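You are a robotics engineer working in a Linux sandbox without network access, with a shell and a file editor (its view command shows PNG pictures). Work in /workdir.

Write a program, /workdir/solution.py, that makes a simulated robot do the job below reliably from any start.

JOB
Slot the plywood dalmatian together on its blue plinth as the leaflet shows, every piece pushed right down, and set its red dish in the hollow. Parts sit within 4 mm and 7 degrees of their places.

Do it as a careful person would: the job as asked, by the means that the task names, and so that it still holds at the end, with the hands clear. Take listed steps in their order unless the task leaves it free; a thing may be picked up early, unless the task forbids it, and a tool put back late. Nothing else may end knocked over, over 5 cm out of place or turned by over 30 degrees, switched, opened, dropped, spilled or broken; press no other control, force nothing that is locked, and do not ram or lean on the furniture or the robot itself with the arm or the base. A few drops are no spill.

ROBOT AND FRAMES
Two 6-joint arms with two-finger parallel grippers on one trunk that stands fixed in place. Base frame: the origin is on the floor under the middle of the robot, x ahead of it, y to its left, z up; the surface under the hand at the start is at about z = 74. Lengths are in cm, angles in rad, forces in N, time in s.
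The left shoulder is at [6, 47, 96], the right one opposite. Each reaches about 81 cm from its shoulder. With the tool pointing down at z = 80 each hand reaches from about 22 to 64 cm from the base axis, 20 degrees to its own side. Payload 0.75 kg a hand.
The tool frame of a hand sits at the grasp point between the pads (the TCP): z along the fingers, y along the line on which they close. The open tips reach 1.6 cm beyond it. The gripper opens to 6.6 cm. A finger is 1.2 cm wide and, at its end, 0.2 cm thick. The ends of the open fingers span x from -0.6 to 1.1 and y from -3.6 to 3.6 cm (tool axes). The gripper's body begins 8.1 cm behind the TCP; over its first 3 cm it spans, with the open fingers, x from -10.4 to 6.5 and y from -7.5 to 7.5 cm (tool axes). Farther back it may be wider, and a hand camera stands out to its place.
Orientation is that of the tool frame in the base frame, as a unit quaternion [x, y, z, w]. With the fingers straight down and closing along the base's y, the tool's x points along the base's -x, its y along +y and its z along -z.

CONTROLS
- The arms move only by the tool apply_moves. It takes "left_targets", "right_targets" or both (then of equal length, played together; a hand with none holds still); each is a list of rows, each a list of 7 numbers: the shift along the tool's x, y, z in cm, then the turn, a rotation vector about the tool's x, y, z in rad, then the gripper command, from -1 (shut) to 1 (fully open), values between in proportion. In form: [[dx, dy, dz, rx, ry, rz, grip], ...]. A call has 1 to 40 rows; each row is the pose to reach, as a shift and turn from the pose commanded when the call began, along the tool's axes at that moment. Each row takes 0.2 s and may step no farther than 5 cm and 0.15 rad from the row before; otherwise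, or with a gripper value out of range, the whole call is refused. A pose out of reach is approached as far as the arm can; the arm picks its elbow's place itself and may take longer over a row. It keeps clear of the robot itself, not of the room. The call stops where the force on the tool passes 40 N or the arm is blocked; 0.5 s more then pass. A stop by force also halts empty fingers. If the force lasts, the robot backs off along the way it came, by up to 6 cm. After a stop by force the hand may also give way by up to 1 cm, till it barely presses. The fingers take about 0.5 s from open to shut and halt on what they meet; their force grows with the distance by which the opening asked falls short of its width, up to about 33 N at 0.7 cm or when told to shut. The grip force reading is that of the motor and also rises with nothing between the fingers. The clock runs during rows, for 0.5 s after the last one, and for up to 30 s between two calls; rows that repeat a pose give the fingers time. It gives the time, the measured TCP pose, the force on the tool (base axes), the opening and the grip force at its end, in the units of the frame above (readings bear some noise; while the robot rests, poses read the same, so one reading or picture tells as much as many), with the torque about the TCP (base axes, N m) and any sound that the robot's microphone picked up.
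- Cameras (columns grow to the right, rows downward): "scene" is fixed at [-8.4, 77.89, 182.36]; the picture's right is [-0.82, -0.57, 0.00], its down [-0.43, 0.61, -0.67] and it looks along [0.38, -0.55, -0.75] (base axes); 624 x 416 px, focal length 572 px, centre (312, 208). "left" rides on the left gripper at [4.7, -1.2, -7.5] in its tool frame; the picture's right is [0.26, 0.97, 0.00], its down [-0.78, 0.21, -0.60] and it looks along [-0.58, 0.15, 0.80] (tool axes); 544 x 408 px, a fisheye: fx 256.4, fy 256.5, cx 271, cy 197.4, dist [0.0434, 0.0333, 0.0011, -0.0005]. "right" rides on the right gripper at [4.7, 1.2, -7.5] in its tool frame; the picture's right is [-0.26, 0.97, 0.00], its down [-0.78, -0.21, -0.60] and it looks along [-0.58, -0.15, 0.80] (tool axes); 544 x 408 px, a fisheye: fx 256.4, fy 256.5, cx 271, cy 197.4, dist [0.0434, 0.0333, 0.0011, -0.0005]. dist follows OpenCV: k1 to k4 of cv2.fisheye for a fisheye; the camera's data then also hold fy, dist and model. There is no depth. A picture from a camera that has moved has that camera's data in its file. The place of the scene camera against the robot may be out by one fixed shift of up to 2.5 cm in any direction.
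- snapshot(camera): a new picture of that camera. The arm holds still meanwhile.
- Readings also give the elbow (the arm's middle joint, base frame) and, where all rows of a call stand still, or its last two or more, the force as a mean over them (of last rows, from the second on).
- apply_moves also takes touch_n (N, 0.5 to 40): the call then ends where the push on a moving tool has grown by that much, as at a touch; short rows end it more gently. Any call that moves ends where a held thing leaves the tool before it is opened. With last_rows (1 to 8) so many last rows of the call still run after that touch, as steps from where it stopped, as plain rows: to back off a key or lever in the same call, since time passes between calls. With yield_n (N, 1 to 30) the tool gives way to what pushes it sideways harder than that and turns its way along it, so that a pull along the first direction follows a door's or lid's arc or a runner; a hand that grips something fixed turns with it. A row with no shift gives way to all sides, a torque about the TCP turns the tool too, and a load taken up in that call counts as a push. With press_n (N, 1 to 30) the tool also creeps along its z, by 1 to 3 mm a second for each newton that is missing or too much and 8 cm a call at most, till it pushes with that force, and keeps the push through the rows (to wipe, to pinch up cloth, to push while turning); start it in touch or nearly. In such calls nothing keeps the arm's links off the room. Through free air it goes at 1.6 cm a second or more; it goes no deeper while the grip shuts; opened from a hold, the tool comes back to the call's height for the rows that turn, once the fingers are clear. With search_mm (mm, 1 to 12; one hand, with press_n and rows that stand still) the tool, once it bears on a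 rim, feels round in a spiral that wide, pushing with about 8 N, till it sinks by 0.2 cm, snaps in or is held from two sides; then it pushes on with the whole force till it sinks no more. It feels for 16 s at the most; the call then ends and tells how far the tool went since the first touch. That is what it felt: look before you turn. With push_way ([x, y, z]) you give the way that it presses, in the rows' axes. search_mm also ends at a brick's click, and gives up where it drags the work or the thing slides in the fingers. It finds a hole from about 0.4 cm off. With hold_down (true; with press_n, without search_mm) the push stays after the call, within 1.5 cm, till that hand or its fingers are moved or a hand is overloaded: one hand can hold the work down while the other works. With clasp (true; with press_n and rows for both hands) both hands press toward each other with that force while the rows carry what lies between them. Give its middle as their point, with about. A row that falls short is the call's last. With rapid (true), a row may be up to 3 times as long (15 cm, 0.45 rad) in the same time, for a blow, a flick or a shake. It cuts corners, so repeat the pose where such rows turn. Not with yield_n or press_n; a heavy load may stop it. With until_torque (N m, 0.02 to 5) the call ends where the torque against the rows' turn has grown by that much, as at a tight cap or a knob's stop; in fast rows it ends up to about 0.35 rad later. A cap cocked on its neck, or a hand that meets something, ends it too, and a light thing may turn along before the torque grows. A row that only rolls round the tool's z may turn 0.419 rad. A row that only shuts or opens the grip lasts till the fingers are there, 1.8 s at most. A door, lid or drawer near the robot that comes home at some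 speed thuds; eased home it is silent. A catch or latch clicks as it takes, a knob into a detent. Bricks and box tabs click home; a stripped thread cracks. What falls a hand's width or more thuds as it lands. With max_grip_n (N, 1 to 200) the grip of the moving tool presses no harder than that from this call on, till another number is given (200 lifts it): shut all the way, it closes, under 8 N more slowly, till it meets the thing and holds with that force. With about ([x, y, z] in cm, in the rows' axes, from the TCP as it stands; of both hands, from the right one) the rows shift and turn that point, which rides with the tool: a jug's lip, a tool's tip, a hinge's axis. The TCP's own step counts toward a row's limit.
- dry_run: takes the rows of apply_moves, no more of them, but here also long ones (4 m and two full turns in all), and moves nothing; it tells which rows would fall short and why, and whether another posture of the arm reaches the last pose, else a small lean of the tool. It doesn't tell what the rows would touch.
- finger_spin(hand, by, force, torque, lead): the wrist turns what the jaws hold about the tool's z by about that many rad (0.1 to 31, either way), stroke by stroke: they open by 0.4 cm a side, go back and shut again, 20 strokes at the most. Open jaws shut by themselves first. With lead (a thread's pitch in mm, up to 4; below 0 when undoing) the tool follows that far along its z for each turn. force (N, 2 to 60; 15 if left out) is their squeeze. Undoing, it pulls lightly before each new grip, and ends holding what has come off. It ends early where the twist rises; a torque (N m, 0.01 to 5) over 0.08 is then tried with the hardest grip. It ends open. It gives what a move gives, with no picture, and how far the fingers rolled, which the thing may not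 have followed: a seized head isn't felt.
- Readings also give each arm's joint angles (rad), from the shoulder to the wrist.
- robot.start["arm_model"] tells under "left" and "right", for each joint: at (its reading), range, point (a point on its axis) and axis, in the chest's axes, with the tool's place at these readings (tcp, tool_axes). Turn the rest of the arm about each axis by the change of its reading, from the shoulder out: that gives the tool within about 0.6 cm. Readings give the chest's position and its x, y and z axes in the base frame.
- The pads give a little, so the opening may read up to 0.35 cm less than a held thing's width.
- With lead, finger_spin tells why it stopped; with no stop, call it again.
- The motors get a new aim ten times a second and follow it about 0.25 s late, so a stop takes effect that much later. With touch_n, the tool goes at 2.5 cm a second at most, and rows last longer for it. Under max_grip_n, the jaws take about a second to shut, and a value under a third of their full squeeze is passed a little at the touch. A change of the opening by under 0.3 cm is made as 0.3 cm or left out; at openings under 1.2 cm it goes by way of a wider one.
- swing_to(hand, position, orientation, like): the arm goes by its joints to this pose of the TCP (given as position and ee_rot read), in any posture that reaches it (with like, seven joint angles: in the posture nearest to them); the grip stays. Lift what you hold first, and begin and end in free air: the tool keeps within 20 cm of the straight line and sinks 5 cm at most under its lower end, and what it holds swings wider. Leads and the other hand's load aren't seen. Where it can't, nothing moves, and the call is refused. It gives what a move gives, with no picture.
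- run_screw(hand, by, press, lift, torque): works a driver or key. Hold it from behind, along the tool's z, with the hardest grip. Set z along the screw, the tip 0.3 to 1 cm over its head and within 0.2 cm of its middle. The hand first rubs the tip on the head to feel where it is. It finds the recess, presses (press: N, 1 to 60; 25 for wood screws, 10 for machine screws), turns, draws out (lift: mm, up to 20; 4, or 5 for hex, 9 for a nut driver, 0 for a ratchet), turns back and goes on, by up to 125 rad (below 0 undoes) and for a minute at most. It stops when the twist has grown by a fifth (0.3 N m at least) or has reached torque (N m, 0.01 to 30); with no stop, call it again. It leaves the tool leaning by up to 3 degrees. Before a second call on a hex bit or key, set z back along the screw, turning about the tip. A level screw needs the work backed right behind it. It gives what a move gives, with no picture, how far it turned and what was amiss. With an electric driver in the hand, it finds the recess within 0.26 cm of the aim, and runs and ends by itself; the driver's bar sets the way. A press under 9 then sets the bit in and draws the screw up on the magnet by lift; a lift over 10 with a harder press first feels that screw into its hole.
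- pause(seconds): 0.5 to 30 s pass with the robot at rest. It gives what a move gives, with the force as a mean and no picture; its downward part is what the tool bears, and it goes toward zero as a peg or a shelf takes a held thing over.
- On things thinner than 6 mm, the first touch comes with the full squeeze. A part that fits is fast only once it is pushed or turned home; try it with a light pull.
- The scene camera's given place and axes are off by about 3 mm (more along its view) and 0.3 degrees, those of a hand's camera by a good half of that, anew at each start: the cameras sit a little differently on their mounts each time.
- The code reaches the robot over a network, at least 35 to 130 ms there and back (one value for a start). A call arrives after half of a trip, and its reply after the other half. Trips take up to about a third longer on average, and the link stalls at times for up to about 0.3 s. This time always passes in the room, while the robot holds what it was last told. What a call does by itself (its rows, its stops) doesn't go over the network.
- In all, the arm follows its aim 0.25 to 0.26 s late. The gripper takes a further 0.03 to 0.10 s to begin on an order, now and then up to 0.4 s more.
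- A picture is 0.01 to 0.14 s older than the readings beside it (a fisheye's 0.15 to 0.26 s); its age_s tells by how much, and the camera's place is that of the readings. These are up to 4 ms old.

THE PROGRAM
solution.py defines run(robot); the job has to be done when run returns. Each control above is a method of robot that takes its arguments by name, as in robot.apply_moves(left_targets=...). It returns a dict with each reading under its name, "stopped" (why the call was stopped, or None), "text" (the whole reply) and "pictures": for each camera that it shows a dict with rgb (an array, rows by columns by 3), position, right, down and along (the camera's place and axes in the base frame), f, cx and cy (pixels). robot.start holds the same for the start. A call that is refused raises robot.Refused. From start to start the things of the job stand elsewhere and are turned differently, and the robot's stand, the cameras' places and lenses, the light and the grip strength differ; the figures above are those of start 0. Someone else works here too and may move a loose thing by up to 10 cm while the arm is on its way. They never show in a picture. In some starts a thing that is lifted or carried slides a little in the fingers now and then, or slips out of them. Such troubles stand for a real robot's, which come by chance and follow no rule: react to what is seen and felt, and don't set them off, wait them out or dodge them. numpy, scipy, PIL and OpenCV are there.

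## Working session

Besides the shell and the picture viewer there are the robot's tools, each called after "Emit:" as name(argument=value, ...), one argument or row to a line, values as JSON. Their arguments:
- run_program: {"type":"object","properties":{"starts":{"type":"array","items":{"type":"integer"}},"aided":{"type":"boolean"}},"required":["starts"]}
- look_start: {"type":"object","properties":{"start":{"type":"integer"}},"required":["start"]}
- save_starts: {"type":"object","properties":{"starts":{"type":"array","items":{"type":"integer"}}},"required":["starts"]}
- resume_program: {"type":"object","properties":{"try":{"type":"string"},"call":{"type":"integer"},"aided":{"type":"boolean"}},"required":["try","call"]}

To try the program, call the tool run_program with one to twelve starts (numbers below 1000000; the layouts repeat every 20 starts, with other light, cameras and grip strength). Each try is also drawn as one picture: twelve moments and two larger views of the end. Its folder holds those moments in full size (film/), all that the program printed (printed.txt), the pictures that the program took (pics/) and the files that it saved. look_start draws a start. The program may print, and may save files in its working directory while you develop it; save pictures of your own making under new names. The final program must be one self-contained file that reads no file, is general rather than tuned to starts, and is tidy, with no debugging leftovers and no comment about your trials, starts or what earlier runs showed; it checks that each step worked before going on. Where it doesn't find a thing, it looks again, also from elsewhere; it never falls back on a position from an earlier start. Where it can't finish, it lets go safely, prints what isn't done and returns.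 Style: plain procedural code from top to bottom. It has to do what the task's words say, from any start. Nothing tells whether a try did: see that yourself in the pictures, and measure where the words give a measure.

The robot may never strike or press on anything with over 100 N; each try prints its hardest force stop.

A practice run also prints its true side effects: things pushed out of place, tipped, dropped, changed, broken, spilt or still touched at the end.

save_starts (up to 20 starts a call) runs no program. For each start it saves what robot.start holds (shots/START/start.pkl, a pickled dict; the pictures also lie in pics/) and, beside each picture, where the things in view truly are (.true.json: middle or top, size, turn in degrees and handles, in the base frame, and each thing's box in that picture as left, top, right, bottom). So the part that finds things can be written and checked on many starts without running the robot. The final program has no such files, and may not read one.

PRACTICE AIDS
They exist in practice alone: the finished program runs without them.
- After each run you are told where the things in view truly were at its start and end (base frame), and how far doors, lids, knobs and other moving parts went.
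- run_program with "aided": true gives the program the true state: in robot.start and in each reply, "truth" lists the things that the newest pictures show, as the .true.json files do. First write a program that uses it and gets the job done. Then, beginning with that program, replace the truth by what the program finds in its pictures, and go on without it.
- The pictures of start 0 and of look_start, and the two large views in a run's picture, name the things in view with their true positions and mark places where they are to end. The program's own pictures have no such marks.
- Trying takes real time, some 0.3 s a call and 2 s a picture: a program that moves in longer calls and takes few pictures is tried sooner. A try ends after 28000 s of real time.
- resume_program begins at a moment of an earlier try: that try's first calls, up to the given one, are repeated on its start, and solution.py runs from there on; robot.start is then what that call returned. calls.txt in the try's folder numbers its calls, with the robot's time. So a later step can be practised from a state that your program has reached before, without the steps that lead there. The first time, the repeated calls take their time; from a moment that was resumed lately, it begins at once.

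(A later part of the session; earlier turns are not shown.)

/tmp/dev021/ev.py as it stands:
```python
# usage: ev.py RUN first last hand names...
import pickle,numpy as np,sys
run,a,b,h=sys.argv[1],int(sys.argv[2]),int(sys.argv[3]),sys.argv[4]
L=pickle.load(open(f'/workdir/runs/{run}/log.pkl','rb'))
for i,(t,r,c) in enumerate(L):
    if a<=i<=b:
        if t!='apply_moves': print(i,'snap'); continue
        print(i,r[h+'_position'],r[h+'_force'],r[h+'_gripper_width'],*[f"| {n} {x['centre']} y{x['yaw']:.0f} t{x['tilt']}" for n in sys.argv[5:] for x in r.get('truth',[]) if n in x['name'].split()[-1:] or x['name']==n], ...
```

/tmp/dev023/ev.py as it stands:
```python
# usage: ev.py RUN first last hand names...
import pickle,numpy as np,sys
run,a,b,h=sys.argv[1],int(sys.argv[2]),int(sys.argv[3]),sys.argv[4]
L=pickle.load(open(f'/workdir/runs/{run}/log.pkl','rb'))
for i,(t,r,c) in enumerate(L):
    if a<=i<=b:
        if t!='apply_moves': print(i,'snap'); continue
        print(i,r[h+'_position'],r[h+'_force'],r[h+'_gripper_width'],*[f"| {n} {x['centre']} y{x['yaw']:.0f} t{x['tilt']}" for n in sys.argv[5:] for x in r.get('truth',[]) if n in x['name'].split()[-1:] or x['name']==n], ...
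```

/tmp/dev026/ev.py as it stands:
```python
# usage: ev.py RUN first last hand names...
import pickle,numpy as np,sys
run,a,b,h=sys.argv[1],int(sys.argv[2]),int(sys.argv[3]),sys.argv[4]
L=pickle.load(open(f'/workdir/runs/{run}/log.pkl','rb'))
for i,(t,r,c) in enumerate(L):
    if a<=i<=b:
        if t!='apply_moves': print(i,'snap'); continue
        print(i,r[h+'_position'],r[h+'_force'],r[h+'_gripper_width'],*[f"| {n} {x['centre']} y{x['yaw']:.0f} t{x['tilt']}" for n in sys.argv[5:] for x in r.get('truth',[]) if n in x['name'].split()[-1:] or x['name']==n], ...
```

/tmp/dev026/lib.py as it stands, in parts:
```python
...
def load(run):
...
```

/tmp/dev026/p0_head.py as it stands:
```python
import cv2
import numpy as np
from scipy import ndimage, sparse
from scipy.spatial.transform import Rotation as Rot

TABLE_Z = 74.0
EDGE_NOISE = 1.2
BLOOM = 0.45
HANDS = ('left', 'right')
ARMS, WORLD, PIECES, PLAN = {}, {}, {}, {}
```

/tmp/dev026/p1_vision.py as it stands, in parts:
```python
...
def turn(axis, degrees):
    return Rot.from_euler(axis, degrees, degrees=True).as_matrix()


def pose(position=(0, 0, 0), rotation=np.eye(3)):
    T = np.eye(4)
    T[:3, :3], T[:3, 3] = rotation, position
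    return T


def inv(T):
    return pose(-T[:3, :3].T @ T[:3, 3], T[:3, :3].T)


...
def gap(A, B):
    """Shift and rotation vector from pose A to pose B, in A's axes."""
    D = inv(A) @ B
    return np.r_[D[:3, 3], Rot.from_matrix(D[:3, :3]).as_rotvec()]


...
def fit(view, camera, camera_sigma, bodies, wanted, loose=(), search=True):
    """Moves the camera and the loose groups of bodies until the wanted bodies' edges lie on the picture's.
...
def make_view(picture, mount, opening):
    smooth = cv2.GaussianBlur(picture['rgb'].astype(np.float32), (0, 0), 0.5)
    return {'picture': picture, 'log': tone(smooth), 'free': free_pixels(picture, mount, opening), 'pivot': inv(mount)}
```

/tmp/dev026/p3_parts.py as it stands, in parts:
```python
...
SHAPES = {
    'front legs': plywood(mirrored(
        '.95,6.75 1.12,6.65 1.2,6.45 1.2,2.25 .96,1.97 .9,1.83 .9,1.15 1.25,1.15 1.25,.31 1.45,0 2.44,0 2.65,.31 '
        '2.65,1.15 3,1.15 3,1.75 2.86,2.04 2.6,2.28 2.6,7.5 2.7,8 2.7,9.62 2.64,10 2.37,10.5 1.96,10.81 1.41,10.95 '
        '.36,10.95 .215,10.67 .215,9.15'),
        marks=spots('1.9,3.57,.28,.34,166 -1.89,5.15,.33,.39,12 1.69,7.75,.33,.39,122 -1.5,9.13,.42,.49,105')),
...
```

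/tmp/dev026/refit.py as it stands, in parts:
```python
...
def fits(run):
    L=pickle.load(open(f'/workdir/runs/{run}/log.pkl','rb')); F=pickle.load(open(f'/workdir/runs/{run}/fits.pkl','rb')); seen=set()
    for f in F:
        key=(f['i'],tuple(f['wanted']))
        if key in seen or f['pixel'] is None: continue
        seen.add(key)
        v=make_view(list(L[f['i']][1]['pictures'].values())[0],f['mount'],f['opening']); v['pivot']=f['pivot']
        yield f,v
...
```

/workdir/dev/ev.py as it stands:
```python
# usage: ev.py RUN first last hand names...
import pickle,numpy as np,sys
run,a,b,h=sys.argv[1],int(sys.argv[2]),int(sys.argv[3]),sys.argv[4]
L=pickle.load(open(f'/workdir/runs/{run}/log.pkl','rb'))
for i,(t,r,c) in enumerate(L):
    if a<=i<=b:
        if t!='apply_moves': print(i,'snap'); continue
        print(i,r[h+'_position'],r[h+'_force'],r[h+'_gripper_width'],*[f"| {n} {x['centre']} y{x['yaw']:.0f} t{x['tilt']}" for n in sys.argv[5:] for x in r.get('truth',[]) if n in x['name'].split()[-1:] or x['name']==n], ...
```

```bash
cd /workdir; cat > /tmp/hf.py <<'EOF'
import glob,re,sys,collections
for run in sys.argv[1:]:
  for f in sorted(glob.glob(f'runs/{run}_start*/debug.txt')):
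    name=None; out=[]; pend=[]
    for l in open(f):
        if l.startswith('====='):
            name=re.match(r'===== ([a-z ]+?)( [abc])? (\(|None)',l).group(1)
        if l.startswith('  held') and l.strip().endswith('None'):
            out.append(name+' '+' '.join(l.split()[1:3]))
    if out: print(f.split('/')[1],'; '.join(out))
print()
for run in sys.argv[1:]:
  for f in sorted(glob.glob(f'runs/{run}_start*/debug.txt')):
    name=None
    for l in open(f):
        if l.startswith('====='):
            name=re.match(r'===== ([a-z ]+?)( [abc])? (\(|None)',l).group(1)
        if l.startswith('  dog #'):
            m=re.match(r'  dog #(\d+) \[\S+\] \[\[(.*?)\]\] \[\[(.*?)\]\]',l)
            if m and m.group(2).strip():
                v=[float(x) for x in m.group(2).split()]; o=[float(x) for x in m.group(3).split()]
                if max(abs(x) for i,x in enumerate(v) if i%3<2)>0.27: print(f.split('/')[1],name,m.group(1),v,o[:3])
EOF
python3 /tmp/hf.py 026 023 | cut -c1-200
```

```text
026_start11 collar #390 [17/52]; bone #507 [5/21]
026_start12 tail #535 [25/53]; tail #545 [21/46]; bone #612 [3/22]; bone #615 [0/0]
026_start14 large rib #283 [30/62]; small rib #321 [15/29]; small rib #347 [8/45]; bone #538 [0/0]
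026_start18 ears #543 [5/26]; ears #547 [3/44]; ears #549 [5/43]; ears #552 [10/43]; ears #558 [5/60]
026_start19 bone #597 [0/0]; bone #600 [0/0]
026_start20 small rib #341 [12/27]
026_start29 bone #443 [9/18]
026_start5 bone #441 [0/0]; bone #444 [0/0]
023_start0 bone #478 [17/54]
023_start10 large rib #192 [31/62]; collar #342 [24/56]; bone #468 [6/9]; bone #474 [0/0]
023_start12 dish #138 [61/131]
023_start3 bone #449 [0/0]; bone #453 [0/0]
023_start4 collar #431 [20/39]; bone #550 [0/0]; bone #552 [0/0]
023_start5 bone #669 [0/0]; bone #671 [0/0]
023_start6 large rib #223 [27/56]; small rib #346 [11/26]; small rib #377 [17/30]; tail #479 [20/43]; bone #531 [2/16]
023_start7 bone #511 [0/0]; bone #513 [0/0]
023_start8 large rib #192 [29/60]; small rib #288 [4/22]; collar #349 [24/50]
023_start9 small rib #335 [9/23]; small rib #373 [11/31]; collar #404 [32/63]; collar #416 [17/35]; collar #418 [15/34]; bone #504 [7/21]; ears #521 [14/36]

026_start12 backbone 234 [-0.29, -0.02, 0.01, -0.01, -0.01, 0.01] [-0.22, -0.05, 6.16]
026_start14 small rib 369 [0.3, -0.11, 0.04] [0.28, -0.1, 0.04]
026_start14 head 501 [0.31, 0.09, -0.24] [0.34, 0.13, -0.18]
026_start15 large rib 308 [0.31, -0.04, -0.02] [0.33, -0.08, -0.04]
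026_start17 backbone 249 [0.48, -0.02, -0.01, -0.03, -0.03, -0.01] [-0.21, -0.17, 5.95]
026_start17 backbone 251 [0.51, -0.02, -0.01, -0.05, -0.04, -0.01] [0.24, -0.11, 4.18]
026_start17 backbone 258 [0.53, -0.08, -0.01, -0.06, -0.05, -0.01] [0.19, -0.05, 2.17]
026_start18 ears 534 [0.16, -0.62, -0.06] [0.33, -0.16, 2.48]
026_start19 large rib 350 [0.3, -0.11, -0.02] [0.32, -0.16, -0.07]
026_start19 collar 494 [0.32, 0.11, -0.06] [0.31, 0.13, -0.03]
026_start20 small rib 330 [-0.28, -0.03, -0.02] [-0.29, -0.08, -0.08]
026_start29 bone 460 [0.13, -0.44, 0.14] [-0.09, 0.05, 3.61]
026_start29 bone 462 [0.12, -0.44, 0.14] [0.0, -0.39, 1.56]
026_start29 bone 466 [0.13, -0.4, 0.09] [0.1, -0.34, 1.12]
026_start29 bone 469 [0.13, -0.38, 0.06] [0.06, -0.39, 0.21]
026_start29 ears 485 [0.05, -0.4, 0.03] [0.93, 0.64, 4.82]
026_start29 ears 487 [0.05, -0.39, 0.03] [0.23, -0.38, 2.99]
026_start29 ears 493 [0.08, -0.38, 0.03] [0.13, -0.42, 1.92]
026_start29 ears 498 [0.17, -0.35, -0.01] [0.21, -0.35, -0.04]
023_start2 backbone 196 [0.36, -0.03, -0.01, -0.0, -0.02, -0.0] [0.2, -0.15, 6.17]
023_start2 backbone 198 [0.38, -0.04, -0.01, -0.01, -0.03, -0.0] [0.25, -0.04, 4.26]
023_start2 backbone 205 [0.72, 0.02, -0.04, -0.0, -0.03, 0.0] [0.25, -0.03, 2.41]
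023_start2 backbone 210 [0.72, 0.02, -0.02, 0.01, -0.04, 0.0] [0.39, -0.06, 2.36]
023_start2 backbone 220 [0.68, 0.02, -0.02, 0.03, -0.04, 0.0] [0.52, -0.22, 2.36]
023_start2 backbone 231 [0.41, 0.05, -0.09, 0.03, -0.01, 0.0] [0.47, 0.04, -0.11]
023_start3 collar 351 [0.3, 0.07, -0.03] [0.31, 0.11, -0.06]
023_start7 backbone 176 [0.33, 0.05, 0.04, 0.0, 0.04, 0.0] [0.3, 0.07, 0.02]
023_start7 collar 400 [0.28, 0.04, -0.02] [0.31, 0.15, -0.23]
023_start8 collar 363 [0.3, -0.0, -0.1] [0.28, -0.04, -0.16]
023_start9 small rib 387 [0.32, -0.04, 0.03] [0.26, 0.16, 0.31]
```

```bash
cd /workdir; cat dev/p5_world.py; cat dev/tlog.py dev/t4.py
```

```text
# ---------------------------------------------------------------- where things are

# One Kalman filter holds each arm's joint and tool offsets and each board's x, y and yaw.
BLOCK = {'left': np.arange(0, 12), 'right': np.arange(12, 24), 'plinth': np.arange(24, 27),
         'left rack': np.arange(27, 30), 'right rack': np.arange(30, 33)}
BOARDS = ('plinth', 'left rack', 'right rack')
ARM_SIGMA = np.r_[0.02, 0.025, 0.035, 0.05, 0.05, 0.04, spread(0.4, 0.6)]
BODY_SWAY = np.r_[0.15, 0.04, 0.02, np.radians([0.3, 0.1, 0.2])]
MODEL_NOISE = spread(0.07, 0.15)


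def start_world():
    WORLD.update(x=np.zeros(33), P=np.diag(np.r_[ARM_SIGMA, ARM_SIGMA, np.ones(9)] ** 2), known=set(),
                 front=0.0, back=np.inf, hand=None)
    PLAN.clear()
    PIECES.update({name: {'on': rack, 'pose': racked(rack, name), 'done': False, 'amiss': False, 'allowed': 0.6,
                          'tries': 0} for rack in RACKS for name in RACKS[rack]})
    for hand in HANDS:
        q = joints_for(hand, leaning((40, -15 * SENSE[hand], 85), 180, 0))
        update_world(lambda x: (true_tool(hand, q, x) - chain(hand, q)[0])[:3, 3], BLOCK[hand], np.eye(3) * 0.7 ** 2)


def true_tool(hand, q, x=None):
    offsets = (WORLD['x'] if x is None else x)[BLOCK[hand]]
    return chain(hand, q + offsets[:6])[0] @ nudge(offsets[6:])


def tool_now(hand):
    """The tool's true pose, including what the last picture showed beyond the model."""
    return true_tool(hand, ARMS[hand]['q']) @ ARMS[hand]['residue']


def joints_to(hand, T):
    """The joint readings at which the tool truly has this pose."""
    offsets = WORLD['x'][BLOCK[hand]]
    return joints_for(hand, T @ inv(nudge(offsets[6:]) @ ARMS[hand]['residue'])) - offsets[:6]


def flat_pose(board, place):
    """The pose of a board that lies on the table at this place (x, y, yaw), or at these places."""
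    x, y, yaw = np.moveaxis(place, -1, 0)
    T = np.zeros(x.shape + (4, 4)) + pose((0, 0, TABLE_Z + SHAPES[kind_of(board)]['high'][2]))
    T[..., 0, 3], T[..., 1, 3] = x, y
    T[..., 0, 0], T[..., 1, 1], T[..., 1, 0], T[..., 0, 1] = np.cos(yaw), np.cos(yaw), np.sin(yaw), -np.sin(yaw)
    return T


def board_pose(board, x=None):
    return flat_pose(board, (WORLD['x'] if x is None else x)[BLOCK[board]])


def pose_of(name):
    if name in BOARDS:
        return board_pose(name)
    on = PIECES[name]['on']
    return (tool_now(on) if on in HANDS else board_pose(on) if on in BOARDS else np.eye(4)) @ PIECES[name]['pose']


def pieces_on(holder):
    return [name for name, piece in PIECES.items() if piece['on'] == holder]


def things(boards=BOARDS, hands=()):
    """The names of these boards and of the pieces on them and in these hands."""
    return ([name for board in boards if board in WORLD['known'] for name in [board] + pieces_on(board)]
            + [name for hand in hands for name in pieces_on(hand)])


def bodies_of(names):
    return [(SHAPES[kind_of(name)], pose_of(name)) for name in names]


def slopes(function, x, columns):
    J = np.zeros((len(function(x)), len(x)))
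    J[:, columns] = np.array([function(x + 1e-5 * np.eye(len(x))[k]) - function(x) for k in columns]).T / 1e-5
    return J


def update_world(error, columns, noise):
    """An iterated Kalman update toward error(x) = 0."""
    prior, P = WORLD['x'], WORLD['P']
    x = prior
    for _ in range(3):
        J = slopes(error, x, columns)
        S = J @ P @ J.T + noise
        news = -error(x) - J @ (prior - x)
        gain = P @ J.T @ np.linalg.inv(S)
        x, before = prior + gain @ news, x
        if np.abs(x - before).max() < 2e-3:
            break
    WORLD.update(x=x, P=P - gain @ S @ gain.T)


def loosen(board, cm, degrees, at=None):
    """Adds doubt to a board's pose, and sets it if it is given."""
    k = BLOCK[board]
    WORLD['P'][k, k] += np.array([cm, cm, np.radians(degrees)]) ** 2
    if at is not None:
        WORLD['x'][k] = at


def take_view(robot, hand):
    arm = ARMS[hand]
    picture = robot.snapshot(camera=hand)['pictures'][hand]
    if 'mount' not in arm:
        arm['mount'] = inv(arm['read']) @ camera_pose(picture)
    return dict(make_view(picture, arm['mount'], arm['opening']), hand=hand, q=arm['q'])


def camera_now(hand):
    return tool_now(hand) @ ARMS[hand]['mount']


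def share_found(result, members, least=25):
    return result['hits'][members].sum() / max(result['count'][members].sum(), least)


def register(view, board, slack=None, camera=None):
    """Fits a board with its pieces to a view and learns from it. Gives the fit, or None if they aren't there.

    slack: for some pieces, how far each may be off its pose on the board. One piece may be missing altogether.
    """
    hand, names = view['hand'], things(hands=[view['hand']])
    wanted = [names.index(name) for name in things([board])]
    columns = np.r_[BLOCK[hand], BLOCK[board]]

    def tool_on_board(x):
        return inv(board_pose(board, x)) @ true_tool(hand, view['q'], x)

    expected = tool_on_board(WORLD['x'])
    J = slopes(lambda x: gap(expected, tool_on_board(x)), WORLD['x'], columns)
    sigma = 1.5 * np.sqrt(np.diag(J @ WORLD['P'] @ J.T)) + spread(0.2, 0.6)
    dog = [names.index(name) for name in pieces_on(board) if board == 'plinth' and STEPS[name][2]]
    loose = [(board_pose(board) @ pose((0, 0, 9)), dog, BODY_SWAY)] if dog else []
    loose += [(pose_of(name) @ joint_frame(name), [names.index(name)], play) for name, play in (slack or {}).items()]
    fits = []
    for search, wider in [(False, 1)] * int(camera is not None or sigma[:3].max() < 0.5) + [(True, 1), (True, 1.6)]:
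        result = fit(view, camera_now(hand) if camera is None else camera, sigma * wider, bodies_of(names), wanted,
                     loose, search)
        fits.append((2 * result['hits'].sum() - result['count'].sum() - 15 * wider, result))
        if share_found(result, wanted) > 0.7:
            break
    result = max(fits, key=lambda item: item[0])[1]
    worst = max(wanted[1:], key=lambda k: result['count'][k] - 2 * result['hits'][k], default=None)
    if max(share_found(result, wanted, 50), share_found(result, [k for k in wanted if k != worst], 100)) < 0.58:
        return None
    seen = inv(board_pose(board)) @ result['camera'] @ inv(ARMS[hand]['mount'])
    result.update(names=names, board=board_pose(board))
    update_world(lambda x: gap(seen, tool_on_board(x)), columns, result['doubt'][:6, :6] + np.diag(MODEL_NOISE ** 2))
    ARMS[hand]['residue'] = inv(tool_on_board(WORLD['x'])) @ seen
    return result


# ---------------------------------------------------------------- finding the boards

MAP_X, MAP_Y = np.arange(5, 90, 0.5), np.arange(-70, 70, 0.5)


def colour_masks(rgb):
    """Blue, wood, mat and red pixels, after taking out the colour cast that the mat shows."""
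    log = np.log(cv2.GaussianBlur(rgb.astype(np.float32), (0, 0), 1.2) + 8)
    warm, cool = log[..., 0] - log[..., 1], log[..., 2] - log[..., 1]
    mat = (warm < -0.17) & (cool < 0.08)
    if mat.sum() > 3000:
        warm = warm - np.clip(np.median(warm[mat]) + 0.4, -0.1, 0.1)
        cool = cool - np.clip(np.median(cool[mat]) + 0.15, -0.1, 0.1)
    return {'plinth': (cool - warm > 0.4) & (cool > 0.13), 'rack': (warm > 0.1) & (warm < 0.6) & (cool < -0.22),
            'mat': (warm < -0.2) & (cool < 0.05), 'dish': warm > 0.7}


def map_points(z):
    return np.stack(np.meshgrid(MAP_X, MAP_Y, z, indexing='ij'), -1)[:, :, 0]


def from_above(view, camera, image, z):
    """An image of the view laid on the level z; not a number where the view doesn't show it."""
    pixels = to_pixels(view['picture'], apply(inv(camera), map_points(z)))
    return np.where(read_at(view['free'].astype(np.float32), pixels) > 0.9,
                    read_at(image.astype(np.float32), pixels), np.nan)


def likely_places(view, board):
    """Poses (x, y, yaw) of the board at the patch of its colour and size, each way round."""
    kind = kind_of(board)
    masks = colour_masks(view['picture']['rgb'])
    other = masks['mat'] | masks['rack' if kind == 'plinth' else 'plinth']
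    evidence = from_above(view, camera_now(view['hand']), masks[kind] * 1.2 - other * 0.8 - 0.2, TABLE_Z + 2)
    evidence = np.nan_to_num(evidence).astype(np.float32)
    if kind == 'rack':
        evidence[:, MAP_Y * SENSE[board.split()[0]] > 12] = 0
    half = SHAPES[kind]['high'][:2]
    offsets = np.stack(np.mgrid[-42:43, -42:43], -1) * 0.5
    best = (0.35 * 16 * half.prod(), None)
    for yaw in np.arange(0, 180, 3):
        beyond = (np.abs(offsets @ turn('z', yaw)[:2, :2]) - half).max(-1)
        score = (cv2.filter2D(evidence, -1, (beyond < 0).astype(np.float32))
                 - cv2.filter2D(np.maximum(evidence, 0), -1, ((beyond > 0.8) & (beyond < 3)).astype(np.float32)))
        i, j = np.unravel_index(score.argmax(), score.shape)
        best = max(best, (score[i, j], (MAP_X[i], MAP_Y[j], yaw)), key=lambda item: item[0])
    if best[1] is None:
        return []
    x, y, yaw = best[1]
    return [np.array([x, y, np.radians(yaw + extra)]) for extra in np.arange(0, 360, 180 if kind == 'plinth' else 90)]


def detect(view, board):
    """Looks for a board anywhere in the view. Tells whether it was found beyond doubt."""
    camera, tries = camera_now(view['hand']), []
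    for place in likely_places(view, board):
        T = flat_pose(board, place)
        pixels = to_pixels(view['picture'], apply(inv(camera) @ T, OUTER_POINTS[kind_of(board)]))
        if read_at(view['free'].astype(np.float32), pixels[None]).mean() < 0.8:
            return False
        bodies = [(SHAPES[kind_of(board)], T)]
        bodies += [(SHAPES[kind_of(name)], T @ PIECES[name]['pose']) for name in pieces_on(board)]
        result = fit(dict(view, pivot=inv(camera) @ T), camera, spread(1.2, 3.5), bodies, range(len(bodies)))
        as_before = board in WORLD['known'] and np.cos(place[2] - WORLD['x'][BLOCK[board]][2]) > 0.75
        tries.append((2 * result['hits'].sum() - result['count'].sum() + 25 * as_before, place, result))
    tries.sort(key=lambda item: -item[0])
    if not tries:
        return False
    score, place, result = tries[0]
    if score < max(50, tries[1][0] + 20) or np.trace(result['doubt'][:3, :3]) > 0.7 ** 2:
        return False
    before = WORLD['x'].copy(), WORLD['P'].copy(), set(WORLD['known'])
    loosen(board, 5, 12, place)
    WORLD['known'].add(board)
    if register(view, board, camera=result['camera']) is None:
        WORLD['x'], WORLD['P'], WORLD['known'] = before
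        return False
    return True


def spot_dish(view):
    """Looks for the dish, level or leaning, at each red patch of the view and keeps how it stands.

    Tells whether it was found.
    """
    camera, best = camera_now(view['hand']), (0.55, None)
    others = bodies_of([name for name in things() if name != 'dish'])
    red = colour_masks(view['picture']['rgb'])['dish'] & view['free']
    sizes, middles = cv2.connectedComponentsWithStats(red.astype(np.uint8))[2:]
    rays = to_rays(view['picture'], middles[1:][sizes[1:, cv2.CC_STAT_AREA] > 200]) @ camera[:3, :3].T
    guesses = [(1.2, 0, 0), (3.8, 0, 0)] + [(z, way, 25) for z in (2.2, 4.5) for way in range(0, 360, 60)]
    for height, way, lean in guesses:
        for ray in rays[rays[:, 2] < -0.3]:
            T = pose(camera[:3, 3] + ray * (TABLE_Z + height - camera[2, 3]) / ray[2], turn('z', way) @ turn('y', lean))
            if best[0] > 0.75 or T[0, 3] > WORLD['back']:
                continue
            for cm, degrees in ((0.6, 5 + lean / 4), (0.3, 2 + lean / 6)):
                result = fit(view, camera, np.zeros(6), [(SHAPES['dish'], T)] + others, [0],
                             [(T, [0], spread(cm, (degrees, degrees, 0)))])
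                T = result['bodies'][0][1]
            if share_found(result, [0], 40) > 0.4: DEBUG('   dish?', view, height, way, lean, share_found(result, [0], 40), result, T[:3, 3], T[:2, 2])
            best = max(best, (share_found(result, [0], 40) - lean / 500, T), key=lambda item: item[0])
    if best[1] is not None:
        PIECES['dish'].update(on='table', pose=best[1])
    return best[1] is not None


def find_table_ends(views):
    """The table's front edge and the leaflet's foot are where the mat between the racks begins and ends."""
    middle = np.mean([board_pose(rack)[:2, 3] for rack in RACKS], 0)
    lane = np.abs(MAP_Y - middle[1]) < 12
    points = map_points(TABLE_Z)[:, lane]
    seen, mat = np.zeros((2, len(MAP_X)))
    for view in views:
        camera = true_tool(view['hand'], view['q']) @ ARMS[view['hand']]['mount']
        laid = from_above(view, camera, colour_masks(view['picture']['rgb'])['mat'], TABLE_Z)[:, lane]
        hidden = cast(camera[:3, 3], unit(points - camera[:3, 3]).reshape(-1, 3), bodies_of(things()))[2] >= 0
        laid[hidden.reshape(laid.shape)] = np.nan
        seen, mat = seen + np.isfinite(laid).sum(1), mat + np.nansum(laid, 1)
    score = np.r_[0, np.cumsum(2 * mat / (seen + 5) - 0.9 * seen / (seen + 5) - 0.1)]
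    k = np.searchsorted(MAP_X, middle[0])
    WORLD['front'], WORLD['back'] = MAP_X[score[:k].argmin()], MAP_X[k + score[k:].argmax() - 1]


import pickle, time, traceback
np.set_printoptions(precision=2,suppress=True,linewidth=200)
LOG=[]; OUT=open('debug.txt','w'); LAST={}; FITS=[]
def DEBUG(*a):
    out=[]
    for x in a:
        if isinstance(x,dict) and 'picture' in x: out.append(f'#{len(LOG)-1}')
        elif isinstance(x,dict) and 'hits' in x:
            out.append(f"[{int(x['hits'].sum())}/{int(x['count'].sum())}]")
        elif isinstance(x,np.ndarray) and x.shape==(6,): out.append(str(x*[1,1,1,57.3,57.3,57.3]))
        elif isinstance(x,float): out.append(f'{x:.2f}')
        else: out.append(str(x))
    print(*out,file=OUT,flush=True)
_fit=fit
def fit(view,camera,sigma,bodies,wanted,loose=(),search=True):
    r=_fit(view,camera,sigma,bodies,wanted,loose,search)
    names={id(s):n for n,s in SHAPES.items()}
    FITS.append(dict(i=len(LOG)-1,hand=view.get('hand'),pivot=view['pivot'],mount=ARMS[view['hand']]['mount'],opening=ARMS[view['hand']]['opening'],camera=camera,sigma=sigma,bodies=[(names[id(s)],T) for s,T in bodies],wanted=list(wanted),loose=list(loose),search=search,pixel=r.get('pixel'),hit=r.get('hit'),hits=r['hits'],count=r['count'],out=r['camera']))
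    return r
def FORCE(h): return LAST[h+'_force']
def TRUTH(robot,name=None):
    r=robot.r.snapshot(camera='scene')
    return [(t['name'],t['centre'],t['yaw'],t['tilt']) for t in r.get('truth',[]) if name is None or t['name'].split()[-1] in name]
class Spy:
    def __init__(s,robot): s.r=robot; s.start=robot.start; s.Refused=robot.Refused; LOG.append(('start',dict(robot.start),{})); s.tag=''
    def __getattr__(s,name):
        f=getattr(s.r,name)
        def g(**kw):
            r=f(**kw); LOG.append(('snap '+s.tag if name=='snapshot' else name,dict(r),{h:ARMS[h]['command'].copy() for h in ARMS}))
            if name!='snapshot': LAST.update(r)
            if name=='apply_moves':
                odd=[l for l in r['text'].split('\n') if ': [' not in l and 'width' not in l and 'grasp_force' not in l and 'clock' not in l and 'stops so far' not in l]
                if odd: DEBUG('NOTE',len(LOG)-1,r['stopped'],odd)
            return r
        return g
def run(robot):
    try: main(Spy(robot))
    except Exception: DEBUG(traceback.format_exc())
    finally: pickle.dump(LOG,open('log.pkl','wb')); pickle.dump(FITS,open('fits.pkl','wb'))

CURRENT=[None]
def STEP(name):
    if CURRENT[0]!=name:
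        CURRENT[0]=name
        pickle.dump((ARMS,WORLD,PIECES),open(f'state_{len(LOG)-1}.pkl','wb'))
        DEBUG('#####',name,len(LOG)-1)
main=build
```

```bash
cd /workdir; sed -n '/##### bone/,$p' runs/026_start29/debug.txt | grep -v refit | cut -c1-200 | head -90; python3 dev/ev.py 026_start29 452 460 right bone head | cut -c1-200
```

```text
##### bone 435
===== bone (25, 22.6, array([2.29, 3.44, 0.  ])) 815.50 436
rack #437 [91/103] 0.86 False
at grip [-0.05  0.09  0.07 -0.19 -0.41 -0.43]
opening 0.31
  held #443 [9/18] 0.16 0.50 None
  held #445 [11/18] 0 0.62 [ 0.01 -0.01 -0.01  0.02 -0.01  0.03]
  dog #445 [1420/1534] [[ 0.08 -0.13  0.01]] [[ 0.53 -0.25  3.46]] [0.95]
  held #447 [16/19] 0 0.84 [ 0.01 -0.   -0.    0.01  0.01  0.02]
  dog #447 [1354/1480] [[ 0.1  -0.13  0.02]] [[ 0.29 -0.1   1.44]] [0.95]
settled 1.50 [[ 0.05 -0.02  1.49]] 449
down 0.95 [[0.08 0.03 0.91]] [0.8, 1.6, 2.5]
  held #450 [16/19] 0 0.85 [ 0.01 -0.    0.   -0.    0.02  0.02]
  dog #450 [1360/1481] [[ 0.1  -0.14  0.02]] [[ 0.19 -0.1   0.88]] [0.95]
settled 0.95 [[0.02 0.01 0.94]] 452
down 0.15 [[-0.13  0.17  0.42]] [0.1, 0.0, 4.0]
  held #454 [17/19] 0 0.90 [ 0.01  0.   -0.   -0.02  0.05  0.03]
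down -0.15 [[-0.38  0.32  0.23]] [-0.6, 2.1, 5.4]
press [[-0.44 -0.08  0.06]] [-1.5, 2.4, 1.0]
  held #456 [16/17] 0 0.95 [-0.01  0.01  0.   -0.04  0.07 -0.03]
  AMISS head #456 0.90 [ 0.15  0.41  0.17  2.3   2.79 12.82]
  RECEIVER AMISS #456
BESIDE
  held #460 [14/17] 0 0.79 [ 0.01  0.    0.   -0.03  0.09  0.03]
  AMISS head #460 0.96 [0.16 0.18 0.19 3.27 1.06 0.49]
  dog #460 [1227/1508] [[ 0.13 -0.44  0.14]] [[-0.09  0.05  3.61]] [0.96]
  held #462 [17/19] 0 0.91 [ 0.    0.    0.   -0.03  0.09  0.03]
  dog #462 [1397/1493] [[ 0.12 -0.44  0.14]] [[ 0.   -0.39  1.56]] [0.97]
settled 1.50 [[-0.01  0.04  1.54]] 465
down 0.95 [[0.   0.09 1.17]] [-0.5, 0.5, 2.3]
  held #466 [18/19] 0 0.94 [ 0.01 -0.    0.01 -0.06  0.11  0.04]
  dog #466 [1395/1491] [[ 0.13 -0.4   0.09]] [[ 0.1  -0.34  1.12]] [0.96]
settled 0.95 [[-0.03  0.05  1.12]] 467
down 0.15 [[-0.03  0.04  0.24]] [0.1, 1.8, 2.3]
press [[-0.04  0.02  0.21]] [0.0, 0.8, 3.1]
  held #469 [18/19] 0 0.95 [ 0.01 -0.    0.02 -0.1   0.13  0.01]
  dog #469 [1378/1481] [[ 0.13 -0.38  0.06]] [[ 0.06 -0.39  0.21]] [0.97]
relaxed [[-0.03 -0.06  0.31]] [-1.5, -5.6, -0.7]
placed #473 [1477/1586] 0.82 [ 0.06 -0.09 -0.1  -1.22 -0.03 -0.45]
##### ears 473
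===== ears (25, 24.3, array([-1.79,  3.79,  0.  ])) 875.00 474
rack #476 [310/318] 0.92 False
at grip [-0.13  0.04 -0.01  0.16 -0.44  0.55]
opening 0.34
  held #482 [48/50] 0 0.97 [-0.05 -0.04  0.01 -0.03  0.03 -0.29]
  held #485 [39/40] 0 0.96 [-0.06 -0.05  0.   -0.06  0.05 -0.3 ]
  dog #485 [1457/1576] [[ 0.05 -0.4   0.03]] [[0.93 0.64 4.82]] [0.91]
  held #487 [44/48] 0 0.93 [-0.07 -0.05  0.   -0.06  0.07 -0.31]
  dog #487 [1529/1628] [[ 0.05 -0.39  0.03]] [[ 0.23 -0.38  2.99]] [0.96]
settled 3.08 [[0.02 0.   3.2 ]] 491
down 2.48 [[0.09 0.04 2.6 ]] [0.5, -1.3, 1.8]
down 1.88 [[ 0.09 -0.04  1.86]] [1.2, -1.9, 3.0]
  held #493 [44/45] 0 0.97 [-0.06 -0.04  0.   -0.13  0.08 -0.22]
  dog #493 [1547/1637] [[ 0.08 -0.38  0.03]] [[ 0.13 -0.42  1.92]] [0.94]
settled 1.88 [[ 0.05 -0.04  1.92]] 494
down 1.25 [[ 0.07 -0.01  1.42]] [0.4, -1.0, 2.9]
down 0.63 [[ 0.11 -0.    0.73]] [0.3, -0.6, 1.8]
down 0.00 [[ 0.09 -0.03  0.14]] [0.2, -2.1, 3.1]
press [[ 0.1  -0.22  0.02]] [1.7, -1.7, 4.7]
  held #498 [41/45] 0 0.91 [-0.09 -0.06  0.   -0.08  0.15 -0.39]
  dog #498 [1541/1651] [[ 0.17 -0.35 -0.01]] [[ 0.21 -0.35 -0.04]] [0.9]
relaxed [[ 0.1  -0.05  0.14]] [-2.0, 3.6, -0.7]
placed #503 [1631/1742] 0.94 [ 0.02  0.24 -0.04  0.34  0.88 -0.43]
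STRAIGHTEN ears [ 0.02  0.24 -0.04  0.34  0.88 -0.43] False
at grip [-0.08  0.11 -0.25 -0.01 -0.07 -0.25]
press [[ 0.13 -0.43  0.15]] [0.2, -2.0, 8.8]
relaxed [[-0.07  0.01  0.2 ]] [0.9, -6.5, 1.2]
placed #512 [1612/1723] 0.96 [ 0.06  0.19 -0.03  0.32  0.59 -0.72]
##### review 512
review [1006/1104] {'hind legs': (0.9, 0.0), 'front legs': (0.9, 0.0), 'rump': (0.0, 0.1), 'large rib a': (0.94, 0.1), 'small rib a': (0.95, 0.1), 'large rib b': (0.96, 0.1), 'ears': (0.79, 0.2), 'lar
review [957/1070] {'hind legs': (0.89, 0.0), 'front legs': (0.81, 0.0), 'rump': (0.94, 0.1), 'large rib a': (0.7, 0.1), 'small rib a': (0.93, 0.1), 'large rib b': (0.78, 0.1), 'ears': (0.0, 0.2), 'lar
review [1037/1144] {'hind legs': (0.93, 0.0), 'front legs': (0.82, 0.0), 'rump': (0.0, 0.1), 'large rib a': (0.92, 0.1), 'small rib a': (0.99, 0.1), 'large rib b': (0.97, 0.1), 'ears': (0.79, 0.2), 'l
review [939/1000] {'hind legs': (0.93, 0.0), 'front legs': (0.51, 0.0), 'rump': (0.95, 0.1), 'large rib a': (0.91, 0.1), 'small rib a': (0.97, 0.1), 'large rib b': (0.89, 0.1), 'ears': (0.0, 0.2), 'la
DONE [] 972.10
452 [19.87, -2.0, 95.67] [0.1, 0.0, 4.0] 0.31 | bone [20.1, 0.2, 94.1] y-95 t1 | head [22.5, -0.2, 92.5] y-4 t6 
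453 [19.66, -1.86, 95.46] [-0.6, 2.1, 5.4] 0.31 | bone [19.9, 0.3, 93.8] y-94 t1 | head [22.4, -0.1, 92.4] y-4 t11 
454 snap
455 [19.58, -2.22, 95.32] [-1.5, 2.4, 1.0] 0.31 | bone [19.8, 0.0, 93.7] y-94 t1 | head [22.3, -0.4, 92.4] y-4 t15 
456 snap
457 [20.04, -2.5, 101.84] [-0.7, -0.8, -3.2] 0.31 | bone [20.4, -0.4, 100.2] y-94 t0 | head [22.5, -0.2, 92.5] y-3 t3 
458 snap
459 [19.7, -1.9, 98.67] [0.5, 1.2, 2.3] 0.31 | bone [20.0, 0.2, 97.1] y-94 t1 | head [22.5, -0.2, 92.5] y-3 t3 
460 snap
```

```bash
cd /workdir; cat dev/held.py; cat dev/ed.py; cat dev/p1_vision.py | sed -n 150,356p
```

```text
import glob,re,sys,numpy as np
for d in sorted(sum([glob.glob(f'/workdir/runs/{a}_*') for a in sys.argv[1:]],[])):
    out=[];prev=''
    for l in open(d+'/debug.txt'):
        if l.startswith('#####'): name=' '.join(l.split()[1:-1])
        m=re.match(r'  held #(\d+) \[.*?\]\] \d ([\d.]+) \[(.*)\]',l)
        if m:
            v=np.array(m[3].split(),float)
            if np.abs(v[:3]).max()>0.35 or np.abs(v[3:]).max()>5: out.append(f"{name} #{m[1]} after '{prev[:4]}' {np.round(v,1).tolist()}")
        if 'left the tool' in l: out.append(f'{name} LEFT')
        prev=l.strip()
    print(d[14:],out[:5])
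def sub(f,a,b):
    f='/workdir/dev/'+f; s=open(f).read(); assert s.count(a)==1,(f,a,s.count(a)); open(f,'w').write(s.replace(a,b))
def cut(f,a,b,new):
    f='/workdir/dev/'+f; s=open(f).read(); assert s.count(a)==1,(f,a,s.count(a)); i=s.index(a); j=s.index(b,i+1) if b else len(s); open(f,'w').write(s[:i]+new+s[j:])
    t = np.arctan2(r, X[..., 2])
    scale = fisheye(lens, t) / r
    return np.stack([lens['cx'] + lens['f'] * scale * X[..., 0], lens['cy'] + lens['fy'] * scale * X[..., 1]], -1)


def to_rays(lens, pixels):
    """Unit rays in the camera's axes through these pixels."""
    q = (pixels - (lens['cx'], lens['cy'])) / (lens['f'], lens['fy'])
    r = np.maximum(np.linalg.norm(q, axis=-1), 1e-9)
    angles = np.linspace(0, 1.5, 600)
    t = np.interp(r, fisheye(lens, angles), angles)
    return np.concatenate([q * (np.sin(t) / r)[..., None], np.cos(t)[..., None]], -1)


def camera_pose(picture):
    axes = np.array([picture['right'], picture['down'], picture['along']], float).T
    return pose(picture['position'], Rot.from_matrix(axes).as_matrix())


FINGER_HULLS = [
    np.array([(0.85, 0, 1.7), (0.85, 0.2, 1.7), (0.05, 0, 1.7), (0.05, 0.2, 1.7), (2.1, 0.2, -3.5), (2.1, 2.0, -3.5),
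              (-2.7, 0.4, -5.5), (-2.7, 2.5, -5.5)]),
    np.array([(x, y, z) for x, z in [(2.6, -5.7), (2.75, -4.7), (2.2, -3.75), (1.2, -3.4), (-2.7, -5.5), (-2.7, -8)]
              for y in (0.2, 2.7)] + [(1.6, 0.2, -8), (1.6, 3.6, -8)])]


def free_pixels(picture, mount, opening):
    """Where the picture shows the room: not its rim, nor the hand's own fingers."""
    v, u = np.indices(picture['rgb'].shape[:2])
    free = (np.hypot(u - picture['cx'], v - picture['cy']) < 288) & (v > 3) & (v < 376) & (u > 3) & (u < u.max() - 3)
    fingers = np.zeros(free.shape, np.uint8)
    for side in (-1, 1):
        for hull in FINGER_HULLS:
            P = apply(inv(mount), hull * (1, side, 1) + (0, side * opening / 2, 0))
            P = ((P[:, None] + P[None]) / 2).reshape(-1, 3)
            cv2.fillConvexPoly(fingers, cv2.convexHull(to_pixels(picture, P).astype(np.int32)), 1)
    return free & (cv2.dilate(fingers, np.ones((11, 11), np.uint8)) == 0)


# ---------------------------------------------------------------- fitting shapes to a picture

def read_at(image, pixels):
    p = pixels.astype(np.float32)
    return cv2.remap(image, p[..., 0], p[..., 1], cv2.INTER_LINEAR, borderMode=cv2.BORDER_REPLICATE)


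def edge_points(shape, T, eye):
    """A body's edge points, in its own axes and in the room, and their directions. Some depend on the eye's place."""
    u, v = (shape['outline'] - apply(inv(T), eye)[:2]).T
    facing = u * np.roll(v, -1) > v * np.roll(u, -1)
    across = [(*corner, w * shape['high'][2]) for corner in shape['outline'][facing != np.roll(facing, 1)]
              for w in (-0.6, -0.2, 0.2, 0.6)]
    points = np.r_[shape['points'], np.reshape(across, (-1, 3))]
    return points, apply(T, points), np.r_[shape['ways'], np.tile((0, 0, 1), (len(across), 1))] @ T[:3, :3].T


def seen_edges(view, camera, bodies, wanted):
    """The edge points of the wanted bodies that the camera should see, with the step in colour across each."""
    lens, back = view['picture'], inv(camera)
    parts = [edge_points(*bodies[k], camera[:3, 3]) for k in wanted]
    local, world, way = (np.concatenate(column) for column in zip(*parts))
    owner = np.repeat(wanted, [len(part[0]) for part in parts])
    pixel = to_pixels(lens, apply(back, world))
    tangent = (to_pixels(lens, apply(back, world + 0.01 * way)) - pixel) * 100
    at = np.clip(np.round(pixel).astype(int), 0, np.array(view['free'].shape[::-1]) - 1)
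    k = np.nonzero(view['free'][at[:, 1], at[:, 0]])[0]
    sight = world[k] - camera[:3, 3]
    k = k[cast(camera[:3, 3], unit(sight), bodies)[0] > np.linalg.norm(sight, axis=1) - 0.06]
    heading = (np.arctan2(tangent[k, 1], tangent[k, 0]) // 0.8).astype(int) + 4
    k = k[np.unique(((at[k, 0] // 2) * 1000 + at[k, 1] // 2) * 10 + heading, return_index=True)[1]]
    normal = unit(tangent[k])[:, ::-1] * (1, -1)
    across = pixel[k, None] + normal[:, None] * np.array([-1.3, 1.3, -2.8, 2.8])[:, None]
    rays = to_rays(lens, across.reshape(-1, 2)) @ camera[:3, :3].T
    label = cast(camera[:3, 3], rays, bodies)[1].reshape(-1, 4)
    sides = LOG_COLOURS[label[:, :2]]
    step = (sides[:, 1] - sides[:, 0]) * SHARPNESS
    size = np.linalg.norm(step, axis=1)
    scatter = np.array([0.33, 0.085, 0.05]) ** 2 + (0.4 * step) ** 2 + (np.abs(sides).max(1) * (0, 0.13, 0.13)) ** 2
    worth = np.minimum(size / 0.45, 1) ** 2 * 0.4 ** (label[:, :2] != label[:, 2:]).sum(1)
    edges = {'local': local[k], 'owner': owner[k], 'normal': normal, 'step': step, 'scatter': scatter, 'worth': worth}
    return {key: values[(size > 0.17) & (label > 0).all(1)] for key, values in edges.items()}


def edge_motion(view, camera, bodies, edges, loose):
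    """Pixels of the edge points, and how they move as the camera and each loose body are nudged."""
    X = np.zeros((len(edges['owner']), 3))
    J = np.zeros((len(X), 3, 6 + 6 * len(loose)))
    for k in np.unique(edges['owner']):
        m = edges['owner'] == k
        X[m] = apply(inv(camera) @ bodies[k][1], edges['local'][m])
    for column, (frame, members) in enumerate([(view['pivot'], None)] + loose):
        m = np.ones(len(X), bool) if members is None else np.isin(edges['owner'], members)
        F = frame if members is None else inv(camera) @ frame
        block = np.zeros((m.sum(), 3, 6))
        block[:, :, :3] = F[:3, :3]
        block[:, :, 3:] = np.cross(F[:3, :3].T[None], (X[m] - F[:3, 3])[:, None]).transpose(0, 2, 1)
        J[m, :, 6 * column:6 * column + 6] = -block if members is None else block
    pixel = to_pixels(view['picture'], X)
    D = np.stack([(to_pixels(view['picture'], X + 1e-3 * e) - pixel) * 1e3 for e in np.eye(3)], -1)
    return pixel, D @ J


def muted(step):
    """A step in colour with its brightness capped, as a face in the light may be far brighter than usual."""
    return np.concatenate([0.8 * np.tanh(step[..., :1] / 0.8), step[..., 1:]], -1)


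def match_edges(view, pixel, edges, reach):
    """How far along its normal each edge point finds its edge in the picture, and how clear that edge is."""
    s = np.arange(-np.ceil(reach) - 2, np.ceil(reach) + 2.1, 0.5)
    normal = edges['normal']
    line = pixel[:, None] + normal[:, None] * s[:, None]
    side = normal[:, None, ::-1] * (0.8, -0.8)
    profile = (read_at(view['log'], line + side) + read_at(view['log'], line - side)) / 2
    change = profile[:, 4:] - profile[:, :-4]
    s = s[2:-2]
    unlike = ((muted(change) - muted(edges['step'][:, None])) ** 2 / edges['scatter'][:, None]).sum(2)
    size = np.linalg.norm(change, axis=2)
    clear = np.clip(size / 0.12 - 0.4, 0, 1) * np.minimum(3 * np.exp(-unlike / 2), 1)
    clear *= read_at(view['free'].astype(np.float32), line[:, 2:-2]) > 0.5
    peak = (size[:, 1:-1] >= size[:, :-2]) & (size[:, 1:-1] > size[:, 2:])
    score = peak * (clear * np.tanh(size / 0.3) * np.exp(-0.5 * (s / (0.8 * reach)) ** 2))[:, 1:-1]
    k, n = score.argmax(1) + 1, np.arange(len(pixel))
    a, b, c = size[n, k - 1], size[n, k], size[n, k + 1]
    shift = s[k] + 0.25 * np.clip((a - c) / np.minimum(a - 2 * b + c, -1e-6), -1, 1)
    shift += BLOOM * change[n, k, 0] * np.abs(change[n, k, 0])
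    return shift, clear[n, k] * (score.max(1) > 0)


def coarse_search(view, pixel, motion, edges, sigma):
    """The nudge within about sigma that lays the edge points best on edges of the picture."""
    rng = np.random.default_rng(0)
    k = rng.permutation(len(pixel))[:350]
    pixel, motion = pixel[k], motion[k]
    template = (edges['normal'][k, :, None] * unit(edges['step'][k])[:, None]).reshape(-1, 6).astype(np.float32)
    size = np.linalg.norm(edges['step'][k], axis=1)
    mean, root = np.zeros(len(sigma)), np.diag(sigma)
    rows, columns = view['free'].shape
    for _ in range(9):
        wobble = np.sqrt(np.mean(np.sum((motion @ root) ** 2, axis=(1, 2))))
        if wobble < 1.2:
            break
        blur = float(np.clip(wobble / 5, 1.0, 5.0))
        soft = cv2.GaussianBlur(view['log'], (0, 0), blur)
        slope = np.concatenate([np.gradient(soft, axis=1), np.gradient(soft, axis=0)], 2) * (2.5 * blur + 1)
        slope *= view['free'][..., None]
        tries = mean + rng.standard_normal((1200, len(sigma))) @ root.T
        at = np.round(pixel + np.einsum('nij,kj->kni', motion, tries)).astype(int)
        found = slope[np.clip(at[..., 1], 0, rows - 1), np.clip(at[..., 0], 0, columns - 1)]
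        score = np.tanh(np.einsum('knc,nc->kn', found, template) / (1.1 * size)).mean(1)
        score -= 0.002 * ((tries / sigma) ** 2).sum(1)
        best = tries[np.argsort(-score)[:30]]
        mean = best[:10].mean(0)
        root = np.linalg.cholesky(0.8 * np.cov(best.T) + 0.15 * root @ root.T)
    return mean


def fit(view, camera, camera_sigma, bodies, wanted, loose=(), search=True):
    """Moves the camera and the loose groups of bodies until the wanted bodies' edges lie on the picture's.

    bodies: (shape, pose) pairs. loose: (frame, body numbers, sigma) for each group that may be off as one.
    Gives the camera, the bodies, each body's count of edge points and of those found, and the remaining doubt.
    """
    sigma = np.concatenate([camera_sigma] + [group[2] for group in loose]) + 1e-6
    x = np.zeros(len(sigma))

    def placed():
        moved, frames = list(bodies), []
        for n, (frame, members, _) in reversed(list(enumerate(loose))):
            shift = frame @ nudge(x[6 * n + 6:6 * n + 12]) @ inv(frame)
            frames = [(shift @ f if set(m) <= set(members) else f, m) for f, m in frames]
            frames.insert(0, (shift @ frame, members))
            for k in members:
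                moved[k] = (moved[k][0], shift @ moved[k][1])
        return camera @ view['pivot'] @ nudge(x[:6]) @ inv(view['pivot']), moved, frames

    result = {'camera': camera, 'bodies': list(bodies), 'doubt': np.diag(sigma ** 2), 'hits': np.zeros(len(bodies)),
              'count': np.zeros(len(bodies))}
    for stage, reach in enumerate([0] * search + [6, 4, 3, 2.5, 2, 2, 1.5, 1.5]):
        now, moved, frames = placed()
        if stage in (0, 1, 3, 6):
            edges = seen_edges(view, now, moved, wanted)
        if len(edges['owner']) < 12:
            return result
        pixel, motion = edge_motion(view, now, moved, edges, frames)
        if reach == 0:
            x += coarse_search(view, pixel, motion, edges, sigma)
            continue
        shift, clear = match_edges(view, pixel, edges, reach)
        A = np.einsum('ni,nij->nj', edges['normal'], motion)
        step = np.zeros(len(x))
        for _ in range(4):
            weight = clear / (1 + ((shift - A @ step) / (0.25 * reach)) ** 2) ** 2 / EDGE_NOISE ** 2
            H = A.T @ (A * weight[:, None]) + np.diag(sigma ** -2)
            step = np.linalg.solve(H, A.T @ (weight * shift) - x / sigma ** 2)
        x += step
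    now, moved, _ = placed()
    hit = (clear > 0.3) & (np.abs(shift - A @ step) < 1.1)
    count = np.bincount(edges['owner'], edges['worth'], len(bodies))
    result.update(pixel=pixel, hit=hit)  # DEBUG
    return dict(result, camera=now, bodies=moved, count=count, doubt=np.linalg.inv(H),
                hits=np.bincount(edges['owner'], hit * edges['worth'], len(bodies)))


def make_view(picture, mount, opening):
    smooth = cv2.GaussianBlur(picture['rgb'].astype(np.float32), (0, 0), 0.5)
    return {'picture': picture, 'log': tone(smooth), 'free': free_pixels(picture, mount, opening), 'pivot': inv(mount)}
```

```bash
cd /workdir; cat > /tmp/rot.py <<'EOF'
import pickle,sys,numpy as np
src=''.join(open(f'/workdir/dev/{f}').read() for f in ['p0_head.py','p1_vision.py','p2_arm.py','p3_parts.py'])
exec(src)
def test(run,idxs):
    LOG=pickle.load(open(f'runs/{run}/log.pkl','rb')); FITS=pickle.load(open(f'runs/{run}/fits.pkl','rb'))
    for i in idxs:
        F=[f for f in FITS if f['i']==i][0]
        pic=LOG[i][1]['pictures'][F['hand']]
        view=make_view(pic,F['mount'],F['opening'])
        bodies=[(SHAPES[n],T) for n,T in F['bodies']]; k=F['wanted'][0]
        tool=F['camera']@inv(F['mount']); out=[]
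        for a in (0,-60,-40,-20,20,40,60):
            P=tool@pose((0.4,0,0.8)); b=list(bodies); b[k]=(b[k][0],P@pose(rotation=turn('y',a))@inv(P)@b[k][1])
            slip=4
            sigma=np.r_[0.1*slip,0.1,0.1*slip,np.radians([0.5,1.5*8,0.5])]
            r=fit(view,F['camera'],np.zeros(6),b,[k],[(P,[k],sigma)])
            g=gap(P,r['bodies'][k][1]@inv(bodies[k][1])@P)
            out.append(f"{a}:{r['hits'][k]:.0f}/{r['count'][k]:.0f}({g[0]:.1f},{g[2]:.1f},{g[4]*57.3:.0f})")
        print(run,i,F['bodies'][k][0],' '.join(out))
test('026_start18',[543,547,549,552,558])
test('026_start14',[283,321,347]); test('026_start11',[390,507]); test('026_start12',[535,612])
EOF
python3 /tmp/rot.py
```

```text
Traceback (most recent call last):
  File "/tmp/rot.py", line 20, in <module>
    test('026_start18',[543,547,549,552,558])
    ~~~~^^^^^^^^^^^^^^^^^^^^^^^^^^^^^^^^^^^^^
  File "/tmp/rot.py", line 16, in test
    r=fit(view,F['camera'],np.zeros(6),b,[k],[(P,[k],sigma)])
  File "<string>", line 342, in fit
  File "<string>", line 228, in seen_edges
  File "<string>", line 117, in cast
KeyError: 'front'
```

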